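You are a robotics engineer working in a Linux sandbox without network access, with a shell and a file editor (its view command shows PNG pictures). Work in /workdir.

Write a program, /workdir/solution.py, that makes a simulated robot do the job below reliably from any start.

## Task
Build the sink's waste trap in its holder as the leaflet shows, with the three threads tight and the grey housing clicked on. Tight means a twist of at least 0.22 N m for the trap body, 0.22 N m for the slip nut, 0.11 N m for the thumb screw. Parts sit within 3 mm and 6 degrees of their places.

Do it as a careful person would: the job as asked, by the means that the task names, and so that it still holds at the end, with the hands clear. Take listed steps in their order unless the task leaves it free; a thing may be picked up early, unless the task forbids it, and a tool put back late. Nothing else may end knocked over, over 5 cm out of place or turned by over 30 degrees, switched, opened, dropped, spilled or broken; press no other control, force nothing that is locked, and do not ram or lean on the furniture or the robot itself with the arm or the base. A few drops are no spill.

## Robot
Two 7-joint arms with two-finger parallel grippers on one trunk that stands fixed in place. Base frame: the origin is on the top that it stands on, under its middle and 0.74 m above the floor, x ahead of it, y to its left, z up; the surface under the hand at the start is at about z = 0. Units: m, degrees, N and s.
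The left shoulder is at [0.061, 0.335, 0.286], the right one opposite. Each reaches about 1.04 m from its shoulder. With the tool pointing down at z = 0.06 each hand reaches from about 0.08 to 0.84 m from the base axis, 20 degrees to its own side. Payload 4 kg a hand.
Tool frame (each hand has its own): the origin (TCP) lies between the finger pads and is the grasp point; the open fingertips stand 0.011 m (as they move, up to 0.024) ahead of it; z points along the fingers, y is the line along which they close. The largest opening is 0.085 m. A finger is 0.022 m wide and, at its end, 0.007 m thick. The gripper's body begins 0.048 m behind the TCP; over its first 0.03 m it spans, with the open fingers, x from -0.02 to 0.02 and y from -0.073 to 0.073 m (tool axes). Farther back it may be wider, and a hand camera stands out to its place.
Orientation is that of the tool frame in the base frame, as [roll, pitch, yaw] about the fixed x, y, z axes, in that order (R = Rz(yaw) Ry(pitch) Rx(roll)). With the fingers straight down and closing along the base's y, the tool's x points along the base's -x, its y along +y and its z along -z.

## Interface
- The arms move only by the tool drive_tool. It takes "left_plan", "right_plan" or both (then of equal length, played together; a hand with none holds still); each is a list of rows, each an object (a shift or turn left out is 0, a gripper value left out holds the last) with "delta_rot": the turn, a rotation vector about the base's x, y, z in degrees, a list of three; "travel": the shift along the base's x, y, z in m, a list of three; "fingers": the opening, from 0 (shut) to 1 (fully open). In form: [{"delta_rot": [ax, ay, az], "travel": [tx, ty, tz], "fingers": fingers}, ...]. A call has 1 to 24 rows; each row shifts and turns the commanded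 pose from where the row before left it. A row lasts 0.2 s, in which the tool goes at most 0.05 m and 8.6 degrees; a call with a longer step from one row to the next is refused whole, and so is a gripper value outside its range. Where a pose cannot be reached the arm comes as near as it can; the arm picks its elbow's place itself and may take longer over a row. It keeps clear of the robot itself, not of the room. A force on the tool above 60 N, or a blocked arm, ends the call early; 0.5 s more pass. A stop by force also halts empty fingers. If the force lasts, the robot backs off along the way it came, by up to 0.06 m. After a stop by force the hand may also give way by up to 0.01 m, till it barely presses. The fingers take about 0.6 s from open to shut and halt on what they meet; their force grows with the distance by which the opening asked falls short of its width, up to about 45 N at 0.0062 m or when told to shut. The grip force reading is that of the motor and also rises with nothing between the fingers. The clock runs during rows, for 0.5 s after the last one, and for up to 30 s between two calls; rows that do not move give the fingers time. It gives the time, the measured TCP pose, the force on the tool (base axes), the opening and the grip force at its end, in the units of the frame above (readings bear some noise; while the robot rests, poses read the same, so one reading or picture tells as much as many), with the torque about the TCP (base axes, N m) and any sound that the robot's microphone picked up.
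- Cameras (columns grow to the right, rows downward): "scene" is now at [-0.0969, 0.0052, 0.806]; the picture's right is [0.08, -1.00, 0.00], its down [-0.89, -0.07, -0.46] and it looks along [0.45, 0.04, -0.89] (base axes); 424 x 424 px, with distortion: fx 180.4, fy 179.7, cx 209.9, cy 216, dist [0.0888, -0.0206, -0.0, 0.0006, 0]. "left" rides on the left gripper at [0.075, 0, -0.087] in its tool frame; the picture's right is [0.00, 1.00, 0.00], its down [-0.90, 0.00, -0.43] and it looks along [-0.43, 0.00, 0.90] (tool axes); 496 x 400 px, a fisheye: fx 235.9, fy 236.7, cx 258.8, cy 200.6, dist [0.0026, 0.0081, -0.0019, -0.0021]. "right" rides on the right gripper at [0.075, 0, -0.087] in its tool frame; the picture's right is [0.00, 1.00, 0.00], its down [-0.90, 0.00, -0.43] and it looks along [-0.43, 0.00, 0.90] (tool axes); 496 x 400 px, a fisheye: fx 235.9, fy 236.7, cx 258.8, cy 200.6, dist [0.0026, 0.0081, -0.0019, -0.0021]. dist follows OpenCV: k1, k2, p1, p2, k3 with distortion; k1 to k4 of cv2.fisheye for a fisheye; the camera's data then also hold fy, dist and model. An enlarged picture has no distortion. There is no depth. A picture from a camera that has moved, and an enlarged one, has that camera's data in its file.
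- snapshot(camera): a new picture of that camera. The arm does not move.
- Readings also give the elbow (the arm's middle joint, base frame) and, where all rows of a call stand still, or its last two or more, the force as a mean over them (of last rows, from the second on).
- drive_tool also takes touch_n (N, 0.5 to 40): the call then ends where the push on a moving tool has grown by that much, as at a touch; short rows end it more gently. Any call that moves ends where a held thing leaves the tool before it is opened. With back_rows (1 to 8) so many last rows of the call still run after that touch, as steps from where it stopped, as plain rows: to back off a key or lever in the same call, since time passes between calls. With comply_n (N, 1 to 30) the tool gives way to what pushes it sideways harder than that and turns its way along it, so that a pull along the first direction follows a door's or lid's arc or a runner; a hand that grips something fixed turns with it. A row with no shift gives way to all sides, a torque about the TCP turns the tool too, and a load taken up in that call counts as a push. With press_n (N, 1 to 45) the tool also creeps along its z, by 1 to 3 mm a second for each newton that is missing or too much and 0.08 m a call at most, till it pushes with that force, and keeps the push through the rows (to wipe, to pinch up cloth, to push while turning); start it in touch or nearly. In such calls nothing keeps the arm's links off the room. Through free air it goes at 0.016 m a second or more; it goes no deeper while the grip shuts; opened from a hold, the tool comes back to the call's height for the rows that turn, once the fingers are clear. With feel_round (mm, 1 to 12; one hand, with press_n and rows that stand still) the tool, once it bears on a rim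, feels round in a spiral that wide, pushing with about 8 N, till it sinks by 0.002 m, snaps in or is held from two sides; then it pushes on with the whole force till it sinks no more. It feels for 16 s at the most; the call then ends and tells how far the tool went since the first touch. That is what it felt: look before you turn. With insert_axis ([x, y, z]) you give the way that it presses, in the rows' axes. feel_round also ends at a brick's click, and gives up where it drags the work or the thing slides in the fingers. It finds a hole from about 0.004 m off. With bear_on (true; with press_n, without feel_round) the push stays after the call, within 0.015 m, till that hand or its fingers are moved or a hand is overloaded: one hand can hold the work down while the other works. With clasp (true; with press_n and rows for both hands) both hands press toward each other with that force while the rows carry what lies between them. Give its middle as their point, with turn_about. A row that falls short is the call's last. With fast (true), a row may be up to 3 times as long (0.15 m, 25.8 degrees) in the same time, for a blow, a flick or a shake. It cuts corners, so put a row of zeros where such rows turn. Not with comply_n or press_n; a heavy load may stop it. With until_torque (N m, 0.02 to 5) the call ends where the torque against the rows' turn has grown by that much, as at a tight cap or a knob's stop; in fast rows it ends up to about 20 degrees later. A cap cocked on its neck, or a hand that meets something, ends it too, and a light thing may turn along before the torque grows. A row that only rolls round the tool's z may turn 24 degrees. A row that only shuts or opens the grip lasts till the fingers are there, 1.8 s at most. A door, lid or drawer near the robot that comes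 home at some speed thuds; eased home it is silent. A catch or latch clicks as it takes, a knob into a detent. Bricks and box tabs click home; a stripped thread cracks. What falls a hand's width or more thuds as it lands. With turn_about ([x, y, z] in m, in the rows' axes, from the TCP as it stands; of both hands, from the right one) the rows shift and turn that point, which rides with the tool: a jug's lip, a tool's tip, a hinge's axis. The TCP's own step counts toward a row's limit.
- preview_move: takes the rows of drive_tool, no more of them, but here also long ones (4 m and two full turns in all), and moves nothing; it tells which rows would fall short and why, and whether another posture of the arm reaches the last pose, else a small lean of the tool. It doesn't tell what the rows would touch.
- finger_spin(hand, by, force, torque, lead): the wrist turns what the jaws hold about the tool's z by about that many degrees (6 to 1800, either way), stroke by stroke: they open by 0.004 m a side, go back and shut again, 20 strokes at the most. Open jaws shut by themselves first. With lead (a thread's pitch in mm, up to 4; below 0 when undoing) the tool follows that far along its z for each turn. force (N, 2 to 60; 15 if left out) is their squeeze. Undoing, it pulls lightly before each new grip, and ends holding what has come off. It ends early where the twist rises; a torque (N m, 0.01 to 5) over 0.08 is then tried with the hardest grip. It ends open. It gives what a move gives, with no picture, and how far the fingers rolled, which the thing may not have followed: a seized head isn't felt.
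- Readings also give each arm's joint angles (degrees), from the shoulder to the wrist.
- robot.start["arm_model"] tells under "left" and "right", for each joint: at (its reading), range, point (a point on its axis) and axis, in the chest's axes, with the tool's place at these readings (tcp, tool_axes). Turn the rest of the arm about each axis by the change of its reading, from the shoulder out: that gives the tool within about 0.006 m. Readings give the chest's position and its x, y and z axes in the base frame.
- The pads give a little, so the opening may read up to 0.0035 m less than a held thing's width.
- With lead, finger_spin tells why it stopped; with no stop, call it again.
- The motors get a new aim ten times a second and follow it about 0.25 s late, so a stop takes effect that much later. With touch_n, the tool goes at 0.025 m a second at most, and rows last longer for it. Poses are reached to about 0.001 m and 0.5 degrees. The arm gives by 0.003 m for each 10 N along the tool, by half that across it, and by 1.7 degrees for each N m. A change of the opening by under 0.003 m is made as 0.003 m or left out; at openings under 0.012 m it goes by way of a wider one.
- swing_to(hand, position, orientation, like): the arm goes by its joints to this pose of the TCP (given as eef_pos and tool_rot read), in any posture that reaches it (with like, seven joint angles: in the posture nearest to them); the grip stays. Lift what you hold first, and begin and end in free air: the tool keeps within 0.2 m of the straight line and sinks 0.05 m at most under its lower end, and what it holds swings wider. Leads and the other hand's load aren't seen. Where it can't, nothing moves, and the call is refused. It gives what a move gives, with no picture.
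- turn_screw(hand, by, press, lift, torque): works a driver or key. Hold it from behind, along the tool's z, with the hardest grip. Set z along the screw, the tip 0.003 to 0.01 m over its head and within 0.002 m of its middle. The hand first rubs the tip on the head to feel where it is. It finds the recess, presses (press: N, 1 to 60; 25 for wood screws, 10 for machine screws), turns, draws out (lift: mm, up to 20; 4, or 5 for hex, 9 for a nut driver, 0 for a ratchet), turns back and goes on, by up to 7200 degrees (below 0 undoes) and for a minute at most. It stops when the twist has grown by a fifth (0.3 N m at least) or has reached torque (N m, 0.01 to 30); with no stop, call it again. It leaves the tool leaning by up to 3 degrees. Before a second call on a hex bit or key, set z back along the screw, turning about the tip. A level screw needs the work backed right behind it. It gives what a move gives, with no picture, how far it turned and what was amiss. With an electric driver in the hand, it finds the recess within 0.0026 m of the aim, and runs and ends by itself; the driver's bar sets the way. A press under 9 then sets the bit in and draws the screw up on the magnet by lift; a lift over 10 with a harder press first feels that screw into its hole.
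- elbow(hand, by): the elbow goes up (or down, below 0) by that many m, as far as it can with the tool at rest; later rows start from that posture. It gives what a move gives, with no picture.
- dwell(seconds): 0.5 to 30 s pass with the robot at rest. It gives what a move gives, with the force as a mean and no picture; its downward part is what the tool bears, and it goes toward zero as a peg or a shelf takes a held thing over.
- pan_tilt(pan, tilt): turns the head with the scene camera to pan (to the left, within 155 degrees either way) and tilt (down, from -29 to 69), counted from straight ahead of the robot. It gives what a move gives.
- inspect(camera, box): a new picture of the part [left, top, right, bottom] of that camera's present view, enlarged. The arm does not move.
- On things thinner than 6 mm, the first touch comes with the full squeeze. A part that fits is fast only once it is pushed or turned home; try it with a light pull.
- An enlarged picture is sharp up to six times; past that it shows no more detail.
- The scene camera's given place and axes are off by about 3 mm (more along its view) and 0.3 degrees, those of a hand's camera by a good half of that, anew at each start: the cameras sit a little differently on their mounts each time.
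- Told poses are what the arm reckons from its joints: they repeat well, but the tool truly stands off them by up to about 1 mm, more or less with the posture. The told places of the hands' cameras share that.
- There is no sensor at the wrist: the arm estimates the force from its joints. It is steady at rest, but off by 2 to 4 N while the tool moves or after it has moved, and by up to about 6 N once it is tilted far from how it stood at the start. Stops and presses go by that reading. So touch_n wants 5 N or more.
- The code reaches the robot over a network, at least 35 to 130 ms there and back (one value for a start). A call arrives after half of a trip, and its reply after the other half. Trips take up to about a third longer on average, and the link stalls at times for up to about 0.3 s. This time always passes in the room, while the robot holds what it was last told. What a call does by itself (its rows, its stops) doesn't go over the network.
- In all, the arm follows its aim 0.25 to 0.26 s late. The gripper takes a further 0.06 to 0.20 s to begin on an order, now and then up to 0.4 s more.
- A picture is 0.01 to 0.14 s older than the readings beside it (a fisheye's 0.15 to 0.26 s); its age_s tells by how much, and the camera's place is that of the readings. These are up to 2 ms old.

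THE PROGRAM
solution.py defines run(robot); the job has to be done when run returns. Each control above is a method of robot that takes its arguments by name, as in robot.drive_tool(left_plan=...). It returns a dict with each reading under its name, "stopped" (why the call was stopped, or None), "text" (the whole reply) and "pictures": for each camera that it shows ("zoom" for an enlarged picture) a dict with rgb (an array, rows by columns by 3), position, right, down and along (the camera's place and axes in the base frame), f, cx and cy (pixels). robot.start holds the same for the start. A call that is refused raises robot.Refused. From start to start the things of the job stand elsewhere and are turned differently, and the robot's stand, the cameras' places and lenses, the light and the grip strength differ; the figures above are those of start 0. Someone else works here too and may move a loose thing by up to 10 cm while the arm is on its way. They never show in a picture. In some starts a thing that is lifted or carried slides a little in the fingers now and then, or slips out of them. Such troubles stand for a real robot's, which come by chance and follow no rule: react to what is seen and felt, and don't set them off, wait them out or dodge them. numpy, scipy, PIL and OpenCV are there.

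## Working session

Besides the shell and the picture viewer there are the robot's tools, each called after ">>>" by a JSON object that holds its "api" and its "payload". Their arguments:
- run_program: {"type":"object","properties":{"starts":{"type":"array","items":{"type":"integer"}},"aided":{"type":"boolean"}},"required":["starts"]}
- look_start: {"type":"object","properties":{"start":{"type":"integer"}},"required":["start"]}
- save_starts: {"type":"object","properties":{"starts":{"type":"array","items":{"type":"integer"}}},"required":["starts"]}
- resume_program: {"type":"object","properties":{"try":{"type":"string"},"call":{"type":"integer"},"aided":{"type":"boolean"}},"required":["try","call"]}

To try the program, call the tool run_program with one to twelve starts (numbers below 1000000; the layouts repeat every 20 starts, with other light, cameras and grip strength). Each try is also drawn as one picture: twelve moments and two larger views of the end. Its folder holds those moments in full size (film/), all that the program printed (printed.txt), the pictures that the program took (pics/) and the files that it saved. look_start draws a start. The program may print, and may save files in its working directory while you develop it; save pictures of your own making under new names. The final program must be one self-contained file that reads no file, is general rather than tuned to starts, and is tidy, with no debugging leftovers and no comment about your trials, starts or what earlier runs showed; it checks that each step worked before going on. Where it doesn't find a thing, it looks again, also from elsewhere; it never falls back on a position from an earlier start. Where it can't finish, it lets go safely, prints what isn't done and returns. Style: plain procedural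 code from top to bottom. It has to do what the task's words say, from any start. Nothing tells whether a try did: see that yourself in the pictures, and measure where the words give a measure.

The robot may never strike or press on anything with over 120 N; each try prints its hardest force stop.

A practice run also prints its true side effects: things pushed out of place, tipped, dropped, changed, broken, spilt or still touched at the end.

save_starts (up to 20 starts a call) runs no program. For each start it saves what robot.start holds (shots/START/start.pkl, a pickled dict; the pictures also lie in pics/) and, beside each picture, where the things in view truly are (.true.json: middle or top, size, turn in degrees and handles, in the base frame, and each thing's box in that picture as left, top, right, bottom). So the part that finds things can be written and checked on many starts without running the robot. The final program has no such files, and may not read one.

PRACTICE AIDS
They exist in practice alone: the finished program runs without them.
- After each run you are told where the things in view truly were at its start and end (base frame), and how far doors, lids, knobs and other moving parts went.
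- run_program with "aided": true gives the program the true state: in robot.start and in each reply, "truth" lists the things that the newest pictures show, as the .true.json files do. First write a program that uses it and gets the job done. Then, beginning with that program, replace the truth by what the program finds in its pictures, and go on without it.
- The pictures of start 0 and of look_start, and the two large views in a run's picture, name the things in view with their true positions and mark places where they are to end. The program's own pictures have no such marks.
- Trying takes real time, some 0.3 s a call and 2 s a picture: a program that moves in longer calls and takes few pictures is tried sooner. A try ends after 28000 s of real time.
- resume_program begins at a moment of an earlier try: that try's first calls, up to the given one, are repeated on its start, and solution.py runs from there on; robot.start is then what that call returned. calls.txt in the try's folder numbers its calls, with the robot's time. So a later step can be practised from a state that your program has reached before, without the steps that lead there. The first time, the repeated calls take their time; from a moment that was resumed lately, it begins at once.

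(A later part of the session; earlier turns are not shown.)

>>> {"api": "run_program", "payload": {"starts": [40,41,42,44,45,48,52,54,58,59], "aided": true}}

```text
start 40: the program ran to its end; ended at 1654 s after 642 calls; force stops 0; side effects: none; picture: runs/059_start40/film.png
truly, at the start (base frame, m): trap cup middle [0.138, -0.062, 0.031], turned -163.0 degrees; cup seal middle [0.265, 0.089, 0.011], turned -92.0 degrees; dip tube middle [0.24, -0.087, 0.03], turned 105.0 degrees; inlet pipe middle [0.341, 0.14, 0.048], turned -9.0 degrees; pipe washer middle [0.35, 0.086, 0.012], turned -92.0 degrees; waste gasket middle [0.435, 0.083, 0.011], turned -92.0 degrees; waste strainer middle [0.439, -0.132, 0.006], turned 93.0 degrees; trap body middle [0.347, -0.256, 0.025], turned -86.0 degrees; slip nut middle [0.173, 0.11, 0.012], turned 148.0 degrees; waste housing middle [0.451, 0.243, 0.023], turned -177.0 degrees; thumb screw middle [0.226, 0.011, 0.01], turned -39.0 degrees; seal rest middle [0.35, 0.086, 0.005], turned -92.0 degrees; trap leaflet middle [0.614, 0.012, 0.133], turned -88.0 degrees; screw block middle [0.288, 0.265, 0.011], turned -90.0 degrees; soap grate middle [0.378, -0.355, 0.007], turned -86.0 degrees; short flask middle [0.438, -0.435, 0.04], turned -90.0 degrees
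truly, at the end (base frame, m): trap cup middle [0.348, -0.051, 0.043], turned -150.0 degrees; inlet pipe middle [0.348, -0.051, 0.145], turned -17.0 degrees; pipe washer middle [0.348, -0.051, 0.146], turned -125.0 degrees; waste gasket middle [0.347, -0.051, 0.219], turned -98.0 degrees; waste strainer middle [0.348, -0.051, 0.218], turned 80.0 degrees; trap body middle [0.348, -0.067, 0.102], turned -90.0 degrees; slip nut middle [0.348, -0.051, 0.141], turned 129.0 degrees; waste housing middle [0.348, -0.051, 0.198], turned 172.0 degrees; thumb screw middle [0.348, -0.051, 0.22], turned 171.0 degrees; bamboo tray middle [0.308, 0.75, 0.018], turned -90.0 degrees; stone stand middle [0.323, -0.632, 0.011], turned -90.0 degrees; black collar middle [0.258, -0.435, 0.013], turned -90.0 degrees; tall flask middle [0.438, -0.835, 0.055], turned -90.0 degrees; bristle head middle [0.443, -0.735, 0.023], turned -90.0 degrees; long pump tube middle [0.408, -0.964, 0.07], turned -90.0 degrees; neck seal middle [0.343, -0.445, 0.005], turned -90.0 degrees
Setback: the arm was stopped: stopped (left hand): the held thing left the tool; the commanded pose is now the measured one.
The trap is built, tight and clicked on.

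start 41: the program ran to its end; ended at 1449 s after 550 calls; force stops 0; side effects: none; picture: runs/059_start41/film.png
truly, at the start (base frame, m): trap cup middle [0.44, 0.189, 0.031], turned -163.0 degrees; cup seal middle [0.302, 0.316, 0.011], turned -83.0 degrees; dip tube middle [0.235, 0.0, 0.03], turned 36.0 degrees; inlet pipe middle [0.26, 0.226, 0.048], turned -1.0 degrees; pipe washer middle [0.387, 0.325, 0.012], turned -83.0 degrees; waste gasket middle [0.471, 0.335, 0.011], turned -83.0 degrees; waste strainer middle [0.154, 0.18, 0.006], turned -53.0 degrees; trap body middle [0.419, 0.047, 0.025], turned 127.0 degrees; slip nut middle [0.248, 0.593, 0.012], turned -29.0 degrees; waste housing middle [0.165, 0.34, 0.023], turned -47.0 degrees; thumb screw middle [0.316, 0.043, 0.01], turned 48.0 degrees; screw block middle [0.288, 0.465, 0.011], turned -90.0 degrees; seal rest middle [0.387, 0.325, 0.005], turned -83.0 degrees; soap grate middle [0.378, -0.155, 0.007], turned -86.0 degrees; trap leaflet middle [0.62, 0.176, 0.133], turned -91.0 degrees; black pump head middle [0.264, -0.16, 0.009], turned -90.0 degrees
truly, at the end (base frame, m): trap cup middle [0.348, 0.15, 0.043], turned -150.0 degrees; cup seal middle [0.348, 0.151, 0.059], turned -79.0 degrees; dip tube middle [0.348, 0.15, 0.067], turned 36.0 degrees; inlet pipe middle [0.348, 0.151, 0.145], turned 1.0 degrees; pipe washer middle [0.348, 0.15, 0.146], turned -94.0 degrees; waste gasket middle [0.348, 0.15, 0.219], turned -82.0 degrees; waste strainer middle [0.348, 0.151, 0.218], turned -54.0 degrees; trap body middle [0.348, 0.134, 0.102], turned -91.0 degrees; slip nut middle [0.348, 0.15, 0.141], turned -46.0 degrees; waste housing middle [0.348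, 0.15, 0.198], turned -47.0 degrees; thumb screw middle [0.348, 0.15, 0.22], turned -108.0 degrees; long pump tube middle [0.408, -0.764, 0.07], turned -90.0 degrees; short pump tube middle [0.408, -0.816, 0.085], turned -90.0 degrees; pump block middle [0.408, -0.79, 0.047], turned -90.0 degrees; tall flask middle [0.438, -0.635, 0.055], turned -90.0 degrees; screw block middle [0.288, 0.464, 0.011], turned -90.0 degrees
Setback: the cup is not where it was seen.
The trap is built, tight and clicked on.

start 42: the program ran to its end; ended at 1518 s after 576 calls; force stops 0; side effects: none; picture: runs/059_start42/film.png
truly, at the start (base frame, m): trap cup middle [0.188, -0.227, 0.031], turned -132.0 degrees; cup seal middle [0.19, 0.081, 0.011], turned -87.0 degrees; dip tube middle [0.232, -0.087, 0.03], turned 144.0 degrees; inlet pipe middle [0.294, 0.009, 0.048], turned 30.0 degrees; pipe washer middle [0.275, 0.085, 0.012], turned -87.0 degrees; waste gasket middle [0.36, 0.089, 0.011], turned -87.0 degrees; waste strainer middle [0.447, 0.244, 0.006], turned 4.0 degrees; trap body middle [0.34, -0.188, 0.025], turned 154.0 degrees; slip nut middle [0.454, -0.047, 0.012], turned 138.0 degrees; waste housing middle [0.106, 0.205, 0.023], turned -27.0 degrees; thumb screw middle [0.348, 0.325, 0.01], turned 74.0 degrees; trap leaflet middle [0.622, 0.01, 0.133], turned -90.0 degrees; screw block middle [0.288, 0.265, 0.011], turned -90.0 degrees; soap grate middle [0.378, -0.355, 0.007], turned -86.0 degrees; short flask middle [0.438, -0.435, 0.04], turned -90.0 degrees; seal rest middle [0.275, 0.085, 0.005], turned -87.0 degrees
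truly, at the end (base frame, m): trap cup middle [0.348, -0.05, 0.043], turned -91.0 degrees; cup seal middle [0.348, -0.05, 0.059], turned -90.0 degrees; dip tube middle [0.348, -0.05, 0.067], turned 142.0 degrees; inlet pipe middle [0.348, -0.05, 0.145], turned 30.0 degrees; pipe washer middle [0.348, -0.05, 0.146], turned -93.0 degrees; waste gasket middle [0.347, -0.05, 0.219], turned -88.0 degrees; waste strainer middle [0.348, -0.05, 0.218], turned 5.0 degrees; trap body middle [0.347, -0.066, 0.102], turned -93.0 degrees; slip nut middle [0.348, -0.05, 0.141], turned 122.0 degrees; waste housing middle [0.348, -0.05, 0.198], turned -27.0 degrees; thumb screw middle [0.348, -0.05, 0.22], turned -78.0 degrees; bamboo tray middle [0.308, 0.75, 0.018], turned -90.0 degrees; stone stand middle [0.323, -0.632, 0.011], turned -90.0 degrees; black collar middle [0.258, -0.435, 0.013], turned -90.0 degrees; tall flask middle [0.438, -0.835, 0.055], turned -90.0 degrees; bristle head middle [0.443, -0.735, 0.023], turned -90.0 degrees
Setback: the cup is not where it was seen.
The trap is built, tight and clicked on.

start 44: the program ran to its end; ended at 2798 s after 1059 calls; force stops 1, the hardest at 94 N; side effects: linen tray was pushed out of place; trap stand was pushed out of place; picture: runs/059_start44/film.png
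truly, at the start (base frame, m): trap cup middle [0.075, -0.167, 0.031], turned 141.0 degrees; cup seal middle [0.24, 0.031, 0.011], turned -89.0 degrees; dip tube middle [0.22, -0.198, 0.03], turned 54.0 degrees; inlet pipe middle [0.254, 0.102, 0.048], turned 1.0 degrees; pipe washer middle [0.325, 0.033, 0.012], turned -89.0 degrees; waste gasket middle [0.41, 0.034, 0.011], turned -89.0 degrees; waste strainer middle [0.007, 0.117, 0.006], turned -80.0 degrees; trap body middle [0.39, -0.095, 0.026], turned 158.0 degrees; slip nut middle [0.156, -0.035, 0.012], turned -4.0 degrees; waste housing middle [0.398, 0.258, 0.023], turned -28.0 degrees; thumb screw middle [0.37, 0.156, 0.01], turned 129.0 degrees; trap leaflet middle [0.573, -0.015, 0.133], turned -89.0 degrees; seal rest middle [0.325, 0.033, 0.005], turned -89.0 degrees; soap grate middle [0.328, -0.405, 0.007], turned -86.0 degrees; short flask middle [0.388, -0.485, 0.04], turned -90.0 degrees; screw block middle [0.238, 0.215, 0.011], turned -90.0 degrees
truly, at the end (base frame, m): trap cup middle [0.298, -0.1, 0.043], turned 149.0 degrees; cup seal middle [0.297, -0.099, 0.059], turned -89.0 degrees; inlet pipe middle [0.297, -0.1, 0.145], turned 2.0 degrees; waste gasket middle [0.298, -0.1, 0.219], turned -89.0 degrees; waste strainer middle [0.297, -0.101, 0.218], turned -79.0 degrees; trap body middle [0.297, -0.117, 0.102], turned -91.0 degrees; slip nut middle [0.298, -0.1, 0.141], turned -26.0 degrees; waste housing middle [0.297, -0.1, 0.198], turned -81.0 degrees; thumb screw middle [0.297, -0.1, 0.22], turned -35.0 degrees; trap leaflet middle [0.108, 0.789, 0.056], turned -125.0 degrees; stone stand middle [0.273, -0.682, 0.011], turned -90.0 degrees; black collar middle [0.208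, -0.485, 0.013], turned -90.0 degrees; bristle head middle [0.393, -0.785, 0.023], turned -90.0 degrees; neck seal middle [0.293, -0.495, 0.005], turned -90.0 degrees; soap block middle [0.393, -0.585, 0.014], turned -6.0 degrees; tall flask middle [0.388, -0.885, 0.055], turned -90.0 degrees
Setback: the housing is not where it was seen.
Setback: the housing is nowhere to be seen.
Setback: no hand can get at the housing.
Setback: the housing is nowhere to be seen.
Setback: the screw is not where it was seen.
The trap is built, tight and clicked on.

start 45: the program ran to its end; ended at 1900 s after 746 calls; force stops 0; side effects: none; picture: runs/059_start45/film.png
truly, at the start (base frame, m): trap cup middle [0.19, -0.104, 0.031], turned -75.0 degrees; cup seal middle [0.181, 0.244, 0.011], turned -93.0 degrees; dip tube middle [0.045, 0.107, 0.03], turned -121.0 degrees; inlet pipe middle [0.051, 0.453, 0.048], turned 153.0 degrees; pipe washer middle [0.266, 0.239, 0.012], turned -93.0 degrees; waste gasket middle [0.351, 0.235, 0.011], turned -93.0 degrees; waste strainer middle [0.124, 0.037, 0.006], turned -92.0 degrees; trap body middle [0.333, -0.029, 0.025], turned 112.0 degrees; slip nut middle [0.132, 0.133, 0.012], turned 113.0 degrees; waste housing middle [0.21, 0.319, 0.023], turned 89.0 degrees; thumb screw middle [0.091, 0.248, 0.01], turned 132.0 degrees; trap leaflet middle [0.511, 0.108, 0.133], turned -88.0 degrees; seal rest middle [0.266, 0.239, 0.005], turned -93.0 degrees; soap grate middle [0.278, -0.205, 0.007], turned -86.0 degrees; screw block middle [0.188, 0.415, 0.011], turned -90.0 degrees; short flask middle [0.338, -0.285, 0.04], turned -90.0 degrees
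truly, at the end (base frame, m): trap cup middle [0.248, 0.1, 0.043], turned -32.0 degrees; inlet pipe middle [0.248, 0.101, 0.145], turned 152.0 degrees; waste gasket middle [0.248, 0.1, 0.219], turned -94.0 degrees; waste strainer middle [0.248, 0.1, 0.218], turned -178.0 degrees; trap body middle [0.248, 0.084, 0.102], turned -91.0 degrees; slip nut middle [0.248, 0.1, 0.141], turned 96.0 degrees; waste housing middle [0.248, 0.101, 0.198], turned 89.0 degrees; thumb screw middle [0.248, 0.101, 0.22], turned -105.0 degrees; long pump tube middle [0.308, -0.814, 0.07], turned -90.0 degrees; short pump tube middle [0.308, -0.866, 0.085], turned -90.0 degrees; tall flask middle [0.338, -0.685, 0.055], turned -90.0 degrees; pump block middle [0.308, -0.84, 0.047], turned -90.0 degrees; bristle head middle [0.343, -0.585, 0.023], turned -90.0 degrees; bamboo tray middle [0.208, 0.9, 0.018], turned -90.0 degrees; stone stand middle [0.223, -0.482, 0.011], turned -90.0 degrees; screw block middle [0.188, 0.415, 0.011], turned -90.0 degrees
Setback: something is in the way under the body.
Setback: something is in the way under the body.
Setback: something is in the way under the body.
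Setback: something is in the way under the body.
Setback: the strainer is not where it was seen.
Setback: the strainer cannot be made out in the fingers.
The trap is built, tight and clicked on.

start 48: the program ran to its end; ended at 2185 s after 907 calls; force stops 0; side effects: none; picture: runs/059_start48/film.png
truly, at the start (base frame, m): trap cup middle [0.388, -0.333, 0.031], turned -18.0 degrees; cup seal middle [0.26, -0.022, 0.011], turned -96.0 degrees; dip tube middle [0.182, 0.019, 0.03], turned 5.0 degrees; inlet pipe middle [0.41, -0.108, 0.048], turned -109.0 degrees; pipe washer middle [0.344, -0.031, 0.012], turned -96.0 degrees; waste gasket middle [0.429, -0.04, 0.011], turned -96.0 degrees; waste strainer middle [0.196, 0.253, 0.006], turned 95.0 degrees; trap body middle [0.439, -0.218, 0.025], turned -76.0 degrees; slip nut middle [0.357, 0.055, 0.012], turned -80.0 degrees; waste housing middle [0.388, 0.218, 0.023], turned -114.0 degrees; thumb screw middle [0.072, 0.068, 0.01], turned 0.0 degrees; trap leaflet middle [0.617, -0.127, 0.133], turned -90.0 degrees; soap grate middle [0.378, -0.455, 0.007], turned -86.0 degrees; screw block middle [0.288, 0.165, 0.011], turned -90.0 degrees; short flask middle [0.438, -0.535, 0.04], turned -90.0 degrees; black pump head middle [0.264, -0.46, 0.009], turned -90.0 degrees
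truly, at the end (base frame, m): trap cup middle [0.348, -0.15, 0.043], turned -32.0 degrees; inlet pipe middle [0.348, -0.15, 0.145], turned -114.0 degrees; waste gasket middle [0.349, -0.15, 0.219], turned -97.0 degrees; waste strainer middle [0.349, -0.15, 0.218], turned 91.0 degrees; trap body middle [0.349, -0.167, 0.102], turned -87.0 degrees; slip nut middle [0.348, -0.15, 0.141], turned -103.0 degrees; waste housing middle [0.348, -0.15, 0.198], turned -118.0 degrees; thumb screw middle [0.348, -0.15, 0.22], turned 172.0 degrees; bamboo tray middle [0.308, 0.65, 0.018], turned -90.0 degrees; stone stand middle [0.323, -0.732, 0.011], turned -90.0 degrees; black collar middle [0.258, -0.535, 0.013], turned -90.0 degrees; neck seal middle [0.343, -0.545, 0.005], turned -90.0 degrees; black pump head middle [0.264, -0.46, 0.009], turned -90.0 degrees; soap block middle [0.443, -0.635, 0.014], turned -6.0 degrees; short flask middle [0.438, -0.535, 0.04], turned -90.0 degrees; bristle head middle [0.443, -0.835, 0.023], turned -90.0 degrees
Setback: the washer is not to be seen on the trap.
Setback: the gasket could not be lifted.
Setback: no hand can get at the screw.
Setback: no hand can get at the screw.
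Setback: no hand can get at the screw.
Setback: no hand can get at the screw.
Setback: no hand can get at the screw.
Setback: the screw is not where it was seen.
The trap is built, tight and clicked on.

start 52: the program ran to its end; ended at 1620 s after 612 calls; force stops 0; side effects: none; picture: runs/059_start52/film.png
truly, at the start (base frame, m): trap cup middle [0.098, -0.016, 0.031], turned 39.0 degrees; cup seal middle [0.281, 0.237, 0.011], turned -96.0 degrees; dip tube middle [0.236, 0.031, 0.03], turned -9.0 degrees; inlet pipe middle [0.45, 0.303, 0.048], turned 161.0 degrees; pipe washer middle [0.366, 0.228, 0.012], turned -96.0 degrees; waste gasket middle [0.45, 0.218, 0.011], turned -96.0 degrees; waste strainer middle [0.41, 0.508, 0.006], turned 164.0 degrees; trap body middle [0.352, -0.074, 0.025], turned 27.0 degrees; slip nut middle [0.194, 0.15, 0.012], turned -84.0 degrees; waste housing middle [0.274, 0.111, 0.023], turned 21.0 degrees; thumb screw middle [0.33, 0.307, 0.01], turned 93.0 degrees; trap leaflet middle [0.608, 0.163, 0.133], turned -89.0 degrees; screw block middle [0.288, 0.415, 0.011], turned -90.0 degrees; seal rest middle [0.366, 0.228, 0.005], turned -96.0 degrees; soap grate middle [0.378, -0.205, 0.007], turned -86.0 degrees; black pump head middle [0.264, -0.21, 0.009], turned -90.0 degrees
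truly, at the end (base frame, m): trap cup middle [0.349, 0.1, 0.043], turned 90.0 degrees; cup seal middle [0.348, 0.1, 0.059], turned -94.0 degrees; dip tube middle [0.349, 0.1, 0.067], turned -7.0 degrees; inlet pipe middle [0.349, 0.1, 0.145], turned 161.0 degrees; pipe washer middle [0.349, 0.099, 0.146], turned -77.0 degrees; waste gasket middle [0.349, 0.1, 0.219], turned -98.0 degrees; waste strainer middle [0.349, 0.1, 0.218], turned 163.0 degrees; trap body middle [0.35, 0.083, 0.102], turned -86.0 degrees; slip nut middle [0.348, 0.1, 0.141], turned -94.0 degrees; waste housing middle [0.349, 0.1, 0.198], turned 21.0 degrees; thumb screw middle [0.349, 0.1, 0.22], turned -117.0 degrees; long pump tube middle [0.408, -0.814, 0.07], turned -90.0 degrees; short pump tube middle [0.408, -0.866, 0.085], turned -90.0 degrees; tall flask middle [0.438, -0.685, 0.055], turned -90.0 degrees; bamboo tray middle [0.308, 0.9, 0.018], turned -90.0 degrees; pump block middle [0.408, -0.84, 0.047], turned -90.0 degrees
Setback: the body is not where it was seen.
The trap is built, tight and clicked on.

start 54: the program ran to its end; ended at 1627 s after 624 calls; force stops 0; side effects: none; picture: runs/059_start54/film.png
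truly, at the start (base frame, m): trap cup middle [0.297, -0.119, 0.031], turned -131.0 degrees; cup seal middle [0.265, 0.048, 0.011], turned -84.0 degrees; dip tube middle [0.191, -0.272, 0.03], turned 127.0 degrees; inlet pipe middle [0.43, -0.022, 0.048], turned -20.0 degrees; pipe washer middle [0.349, 0.057, 0.012], turned -84.0 degrees; waste gasket middle [0.434, 0.065, 0.011], turned -84.0 degrees; waste strainer middle [0.144, 0.141, 0.006], turned 94.0 degrees; trap body middle [0.421, -0.177, 0.025], turned 80.0 degrees; slip nut middle [0.384, 0.27, 0.012], turned -42.0 degrees; waste housing middle [0.499, 0.245, 0.023], turned -17.0 degrees; thumb screw middle [0.203, 0.289, 0.01], turned -17.0 degrees; trap leaflet middle [0.608, -0.027, 0.133], turned -91.0 degrees; seal rest middle [0.349, 0.057, 0.005], turned -84.0 degrees; screw block middle [0.288, 0.265, 0.011], turned -90.0 degrees; soap grate middle [0.378, -0.355, 0.007], turned -86.0 degrees; black pump head middle [0.265, -0.36, 0.009], turned -90.0 degrees
truly, at the end (base frame, m): trap cup middle [0.348, -0.05, 0.043], turned -150.0 degrees; cup seal middle [0.348, -0.05, 0.059], turned -86.0 degrees; dip tube middle [0.348, -0.051, 0.067], turned 126.0 degrees; inlet pipe middle [0.347, -0.05, 0.145], turned -16.0 degrees; pipe washer middle [0.347, -0.05, 0.146], turned -92.0 degrees; waste gasket middle [0.347, -0.05, 0.219], turned -79.0 degrees; waste strainer middle [0.347, -0.051, 0.218], turned 97.0 degrees; trap body middle [0.348, -0.067, 0.102], turned -89.0 degrees; slip nut middle [0.348, -0.05, 0.141], turned -62.0 degrees; waste housing middle [0.347, -0.05, 0.198], turned -13.0 degrees; thumb screw middle [0.347, -0.05, 0.22], turned -140.0 degrees; bamboo tray middle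 [0.308, 0.75, 0.018], turned -90.0 degrees; stone stand middle [0.323, -0.632, 0.011], turned -90.0 degrees; black collar middle [0.258, -0.435, 0.013], turned -90.0 degrees; tall flask middle [0.438, -0.835, 0.055], turned -90.0 degrees; bristle head middle [0.443, -0.735, 0.023], turned -90.0 degrees
Setback: the cup could not be lifted.
The trap is built, tight and clicked on.

start 58: the program ran to its end; ended at 1789 s after 730 calls; force stops 0; side effects: none; picture: runs/059_start58/film.png
truly, at the start (base frame, m): trap cup middle [0.181, -0.114, 0.031], turned 37.0 degrees; cup seal middle [0.18, 0.264, 0.011], turned -94.0 degrees; dip tube middle [0.269, -0.122, 0.03], turned -92.0 degrees; inlet pipe middle [0.213, 0.36, 0.048], turned -105.0 degrees; pipe washer middle [0.265, 0.258, 0.012], turned -94.0 degrees; waste gasket middle [0.35, 0.253, 0.011], turned -94.0 degrees; waste strainer middle [0.272, 0.429, 0.006], turned -166.0 degrees; trap body middle [0.147, 0.02, 0.025], turned -24.0 degrees; slip nut middle [0.019, 0.106, 0.012], turned 170.0 degrees; waste housing middle [0.027, 0.465, 0.023], turned 170.0 degrees; thumb screw middle [0.24, 0.188, 0.01], turned -97.0 degrees; trap leaflet middle [0.514, 0.082, 0.133], turned -90.0 degrees; seal rest middle [0.265, 0.258, 0.005], turned -94.0 degrees; soap grate middle [0.278, -0.205, 0.007], turned -86.0 degrees; screw block middle [0.188, 0.415, 0.011], turned -90.0 degrees; short flask middle [0.338, -0.285, 0.04], turned -90.0 degrees
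truly, at the end (base frame, m): trap cup middle [0.248, 0.1, 0.043], turned 89.0 degrees; cup seal middle [0.247, 0.1, 0.059], turned -93.0 degrees; dip tube middle [0.248, 0.1, 0.067], turned -94.0 degrees; inlet pipe middle [0.249, 0.1, 0.145], turned -104.0 degrees; pipe washer middle [0.248, 0.1, 0.146], turned -109.0 degrees; waste gasket middle [0.248, 0.1, 0.219], turned -94.0 degrees; waste strainer middle [0.249, 0.1, 0.218], turned -166.0 degrees; trap body middle [0.248, 0.083, 0.102], turned -90.0 degrees; slip nut middle [0.248, 0.1, 0.141], turned 147.0 degrees; waste housing middle [0.249, 0.1, 0.198], turned 171.0 degrees; thumb screw middle [0.249, 0.1, 0.22], turned -110.0 degrees; long pump tube middle [0.308, -0.814, 0.07], turned -90.0 degrees; short pump tube middle [0.308, -0.866, 0.085], turned -90.0 degrees; tall flask middle [0.338, -0.685, 0.055], turned -90.0 degrees; pump block middle [0.308, -0.84, 0.047], turned -90.0 degrees; bristle head middle [0.343, -0.585, 0.023], turned -90.0 degrees
Setback: the seal is not to be seen on the trap.
Setback: the body could not be lifted.
The trap is built, tight and clicked on.

start 59: the program ran to its end; ended at 1721 s after 671 calls; force stops 0; side effects: none; picture: runs/059_start59/film.png
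truly, at the start (base frame, m): trap cup middle [0.26, -0.251, 0.031], turned 107.0 degrees; cup seal middle [0.214, 0.002, 0.011], turned -94.0 degrees; dip tube middle [0.251, -0.12, 0.03], turned -18.0 degrees; inlet pipe middle [0.434, -0.128, 0.048], turned 99.0 degrees; pipe washer middle [0.299, -0.004, 0.012], turned -94.0 degrees; waste gasket middle [0.384, -0.01, 0.011], turned -94.0 degrees; waste strainer middle [0.484, 0.219, 0.006], turned -21.0 degrees; trap body middle [0.34, -0.369, 0.025], turned -170.0 degrees; slip nut middle [0.158, 0.098, 0.012], turned -170.0 degrees; waste housing middle [0.305, 0.094, 0.023], turned 167.0 degrees; thumb screw middle [0.453, 0.086, 0.01], turned -7.0 degrees; screw block middle [0.288, 0.165, 0.011], turned -90.0 degrees; trap leaflet middle [0.622, -0.09, 0.133], turned -90.0 degrees; seal rest middle [0.299, -0.004, 0.005], turned -94.0 degrees; soap grate middle [0.378, -0.455, 0.007], turned -86.0 degrees; short flask middle [0.438, -0.535, 0.04], turned -90.0 degrees
truly, at the end (base frame, m): trap cup middle [0.348, -0.149, 0.043], turned 150.0 degrees; cup seal middle [0.349, -0.149, 0.059], turned -94.0 degrees; dip tube middle [0.349, -0.149, 0.067], turned -16.0 degrees; inlet pipe middle [0.348, -0.149, 0.145], turned 99.0 degrees; pipe washer middle [0.348, -0.149, 0.146], turned -83.0 degrees; waste gasket middle [0.348, -0.149, 0.219], turned -96.0 degrees; waste strainer middle [0.348, -0.148, 0.218], turned -21.0 degrees; trap body middle [0.348, -0.166, 0.102], turned -92.0 degrees; slip nut middle [0.348, -0.149, 0.141], turned 173.0 degrees; waste housing middle [0.348, -0.149, 0.198], turned 166.0 degrees; thumb screw middle [0.348, -0.149, 0.22], turned 143.0 degrees; bamboo tray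 middle [0.308, 0.65, 0.018], turned -90.0 degrees; stone stand middle [0.323, -0.732, 0.011], turned -90.0 degrees; black collar middle [0.258, -0.535, 0.013], turned -90.0 degrees; neck seal middle [0.343, -0.545, 0.005], turned -90.0 degrees; black pump head middle [0.265, -0.46, 0.009], turned -90.0 degrees
Setback: the arm was stopped: stopped (left hand): the held thing left the tool; the commanded pose is now the measured one.
The trap is built, tight and clicked on.
```

```bash
cd /workdir/dev && ls -la && wc -l p*.py && cat build.sh lg.sh sb.sh && ls /workdir/runs | tail -15
```

```text
total 552
drwxr-xr-x 3 agent agent   4096 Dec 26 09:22 .
drwxr-xr-x 8 agent agent   4096 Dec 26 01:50 ..
-rw-r--r-- 1 agent agent   1058 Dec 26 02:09 aid.py
drwxr-xr-x 2 agent agent   4096 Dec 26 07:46 bak
-rwxr-xr-x 1 agent agent    163 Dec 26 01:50 build.sh
-rw-r--r-- 1 agent agent   1657 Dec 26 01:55 c1.py
-rw-r--r-- 1 agent agent   1356 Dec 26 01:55 c2.py
-rw-r--r-- 1 agent agent   4472 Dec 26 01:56 c3.py
-rw-r--r-- 1 agent agent 109526 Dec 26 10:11 core.py
-rw-r--r-- 1 agent agent   1515 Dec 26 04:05 dbg.py
-rw-r--r-- 1 agent agent    877 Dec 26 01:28 e1.py
-rw-r--r-- 1 agent agent   1076 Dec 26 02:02 e10.py
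-rw-r--r-- 1 agent agent    692 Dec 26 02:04 e11.py
-rw-r--r-- 1 agent agent   1272 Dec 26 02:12 e13.py
-rw-r--r-- 1 agent agent    299 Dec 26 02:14 e14.py
-rw-r--r-- 1 agent agent   2265 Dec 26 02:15 e15.py
-rw-r--r-- 1 agent agent    525 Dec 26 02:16 e16.py
-rw-r--r-- 1 agent agent    444 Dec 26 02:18 e17.py
-rw-r--r-- 1 agent agent    809 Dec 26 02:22 e18.py
-rw-r--r-- 1 agent agent   1166 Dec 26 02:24 e19.py
-rw-r--r-- 1 agent agent   1627 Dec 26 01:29 e2.py
-rw-r--r-- 1 agent agent    597 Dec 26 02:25 e20.py
-rw-r--r-- 1 agent agent    622 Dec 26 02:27 e21.py
-rw-r--r-- 1 agent agent    937 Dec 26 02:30 e22.py
-rw-r--r-- 1 agent agent   1003 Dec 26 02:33 e23.py
-rw-r--r-- 1 agent agent    915 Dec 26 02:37 e24.py
-rw-r--r-- 1 agent agent   1138 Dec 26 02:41 e25.py
-rw-r--r-- 1 agent agent   1926 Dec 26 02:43 e26.py
-rw-r--r-- 1 agent agent   2168 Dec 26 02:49 e27.py
-rw-r--r-- 1 agent agent   1517 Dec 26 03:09 e28.py
-rw-r--r-- 1 agent agent   2077 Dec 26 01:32 e3.py
-rw-r--r-- 1 agent agent   1670 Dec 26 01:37 e4.py
-rw-r--r-- 1 agent agent   1805 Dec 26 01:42 e5.py
-rw-r--r-- 1 agent agent   1482 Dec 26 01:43 e6.py
-rw-r--r-- 1 agent agent   1691 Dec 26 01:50 e7.py
-rw-r--r-- 1 agent agent    816 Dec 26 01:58 e8.py
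-rw-r--r-- 1 agent agent    916 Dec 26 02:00 e9.py
-rw-r--r-- 1 agent agent    491 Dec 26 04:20 ed.py
-rw-r--r-- 1 agent agent   8250 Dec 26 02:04 ex.py
-rw-r--r-- 1 agent agent   5444 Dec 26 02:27 ey.py
-rw-r--r-- 1 agent agent   1699 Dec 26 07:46 f1.py
-rw-r--r-- 1 agent agent    643 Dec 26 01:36 g1.py
-rw-r--r-- 1 agent agent    279 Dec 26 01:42 g2.py
-rw-r--r-- 1 agent agent   1459 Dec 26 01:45 g3.py
-rw-r--r-- 1 agent agent    424 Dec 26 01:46 g4.py
-rw-r--r-- 1 agent agent   1132 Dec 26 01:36 grid.py
-rw-r--r-- 1 agent agent      2 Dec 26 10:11 inject.txt
-rw-r--r-- 1 agent agent    522 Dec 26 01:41 k0.py
-rwxr-xr-x 1 agent agent    503 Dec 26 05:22 lg.sh
-rw-r--r-- 1 agent agent   1536 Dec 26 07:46 lib.py
-rw-r--r-- 1 agent agent   3320 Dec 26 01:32 lib0.py
-rw-r--r-- 1 agent agent  10565 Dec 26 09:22 log.py
-rw-r--r-- 1 agent agent    636 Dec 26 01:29 mont.py
-rw-r--r-- 1 agent agent    256 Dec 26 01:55 mount0_left.npy
-rw-r--r-- 1 agent agent    256 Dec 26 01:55 mount0_right.npy
-rw-r--r-- 1 agent agent  11544 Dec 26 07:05 p1.py
-rw-r--r-- 1 agent agent  13385 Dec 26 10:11 p2.py
-rw-r--r-- 1 agent agent   7285 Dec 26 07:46 p3.py
-rw-r--r-- 1 agent agent  17309 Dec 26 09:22 p4.py
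-rw-r--r-- 1 agent agent  17779 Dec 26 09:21 p5.py
-rw-r--r-- 1 agent agent  23039 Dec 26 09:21 p6.py
-rw-r--r-- 1 agent agent  17670 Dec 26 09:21 p7.py
-rw-r--r-- 1 agent agent    812 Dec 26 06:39 q1.py
-rw-r--r-- 1 agent agent     95 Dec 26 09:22 resume.txt
-rw-r--r-- 1 agent agent    652 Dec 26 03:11 s1.py
-rw-r--r-- 1 agent agent   1879 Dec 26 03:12 s2.py
-rw-r--r-- 1 agent agent   1747 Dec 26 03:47 s3.py
-rw-r--r-- 1 agent agent    229 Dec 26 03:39 s4.py
-rw-r--r-- 1 agent agent   1652 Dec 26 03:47 s5.py
-rw-r--r-- 1 agent agent    915 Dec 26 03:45 s6.py
-rwxr-xr-x 1 agent agent    311 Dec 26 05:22 sb.sh
-rw-r--r-- 1 agent agent   1841 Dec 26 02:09 t1.py
-rw-r--r-- 1 agent agent   1101 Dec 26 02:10 t2.py
-rw-r--r-- 1 agent agent   1519 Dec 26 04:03 t3.py
-rw-r--r-- 1 agent agent    838 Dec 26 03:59 t4.py
-rw-r--r-- 1 agent agent   1561 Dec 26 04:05 t5.py
-rw-r--r-- 1 agent agent    968 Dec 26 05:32 t6.py
-rw-r--r-- 1 agent agent    524 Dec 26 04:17 u1.py
-rw-r--r-- 1 agent agent    661 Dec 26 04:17 u2.py
-rw-r--r-- 1 agent agent    820 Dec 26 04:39 u3.py
-rw-r--r-- 1 agent agent    829 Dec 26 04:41 u4.py
-rw-r--r-- 1 agent agent    669 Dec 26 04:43 u5.py
-rw-r--r-- 1 agent agent      5 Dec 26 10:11 until.txt
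   321 p1.py
   282 p2.py
   134 p3.py
   374 p4.py
   350 p5.py
   493 p6.py
   387 p7.py
  2341 total
#!/bin/bash
# build.sh [extra files...]
cd /workdir/dev; cat p[0-9].py "$@" > ../solution.py; cat p[0-9].py dbg.py > core.py; python3 -m py_compile ../solution.py
#!/bin/bash
# lg.sh run from to [all]   -> log lines between call numbers
f=$(ls -d /workdir/runs/$1 2>/dev/null || ls -d /workdir/runs/$1*)/log.txt
awk -v a=$2 -v b=$3 '($1+0>=a && $1+0<=b) || $1 !~ /^[0-9]+$/' $f | if [ -z "$4" ]; then grep -v '^ *[0-9]* *[0-9.]* *\. \|^ *[0-9]* *[0-9.]* *fit [a-z]* .*XXX' ; else cat; fi | sed 's/  */ /g; s/colour \(\[[^]]\{0,40\}\).*/col \1/' | sed "s/ col \[.*//; s/ \[[0-9.]*, [0-9., -]*\]*$//; s/stopped in row \([0-9]*\) ([a-z ]*): /r\1 /" | cut -c1-${W:-190}
#!/bin/bash
grep -E '^ *[0-9]+ +[0-9.]+ (> install|  !! install|end;)' $(ls -d /workdir/runs/$1 2>/dev/null || ls -d /workdir/runs/$1*)/log.txt | sed 's/  */ /g; s/ \[[0-9., -]*\]$//; s/> install /@/; s/!! install: /!!/' | cut -c1-70 | awk '{$2=""; printf "%s;", $0} END {print ""}' | sed 's/  */ /g; s/ @/@/g'
054_start4
055_start13
056_start16
057_start19
058_start18
059_start40
059_start41
059_start42
059_start44
059_start45
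059_start48
059_start52
059_start54
059_start58
059_start59
```

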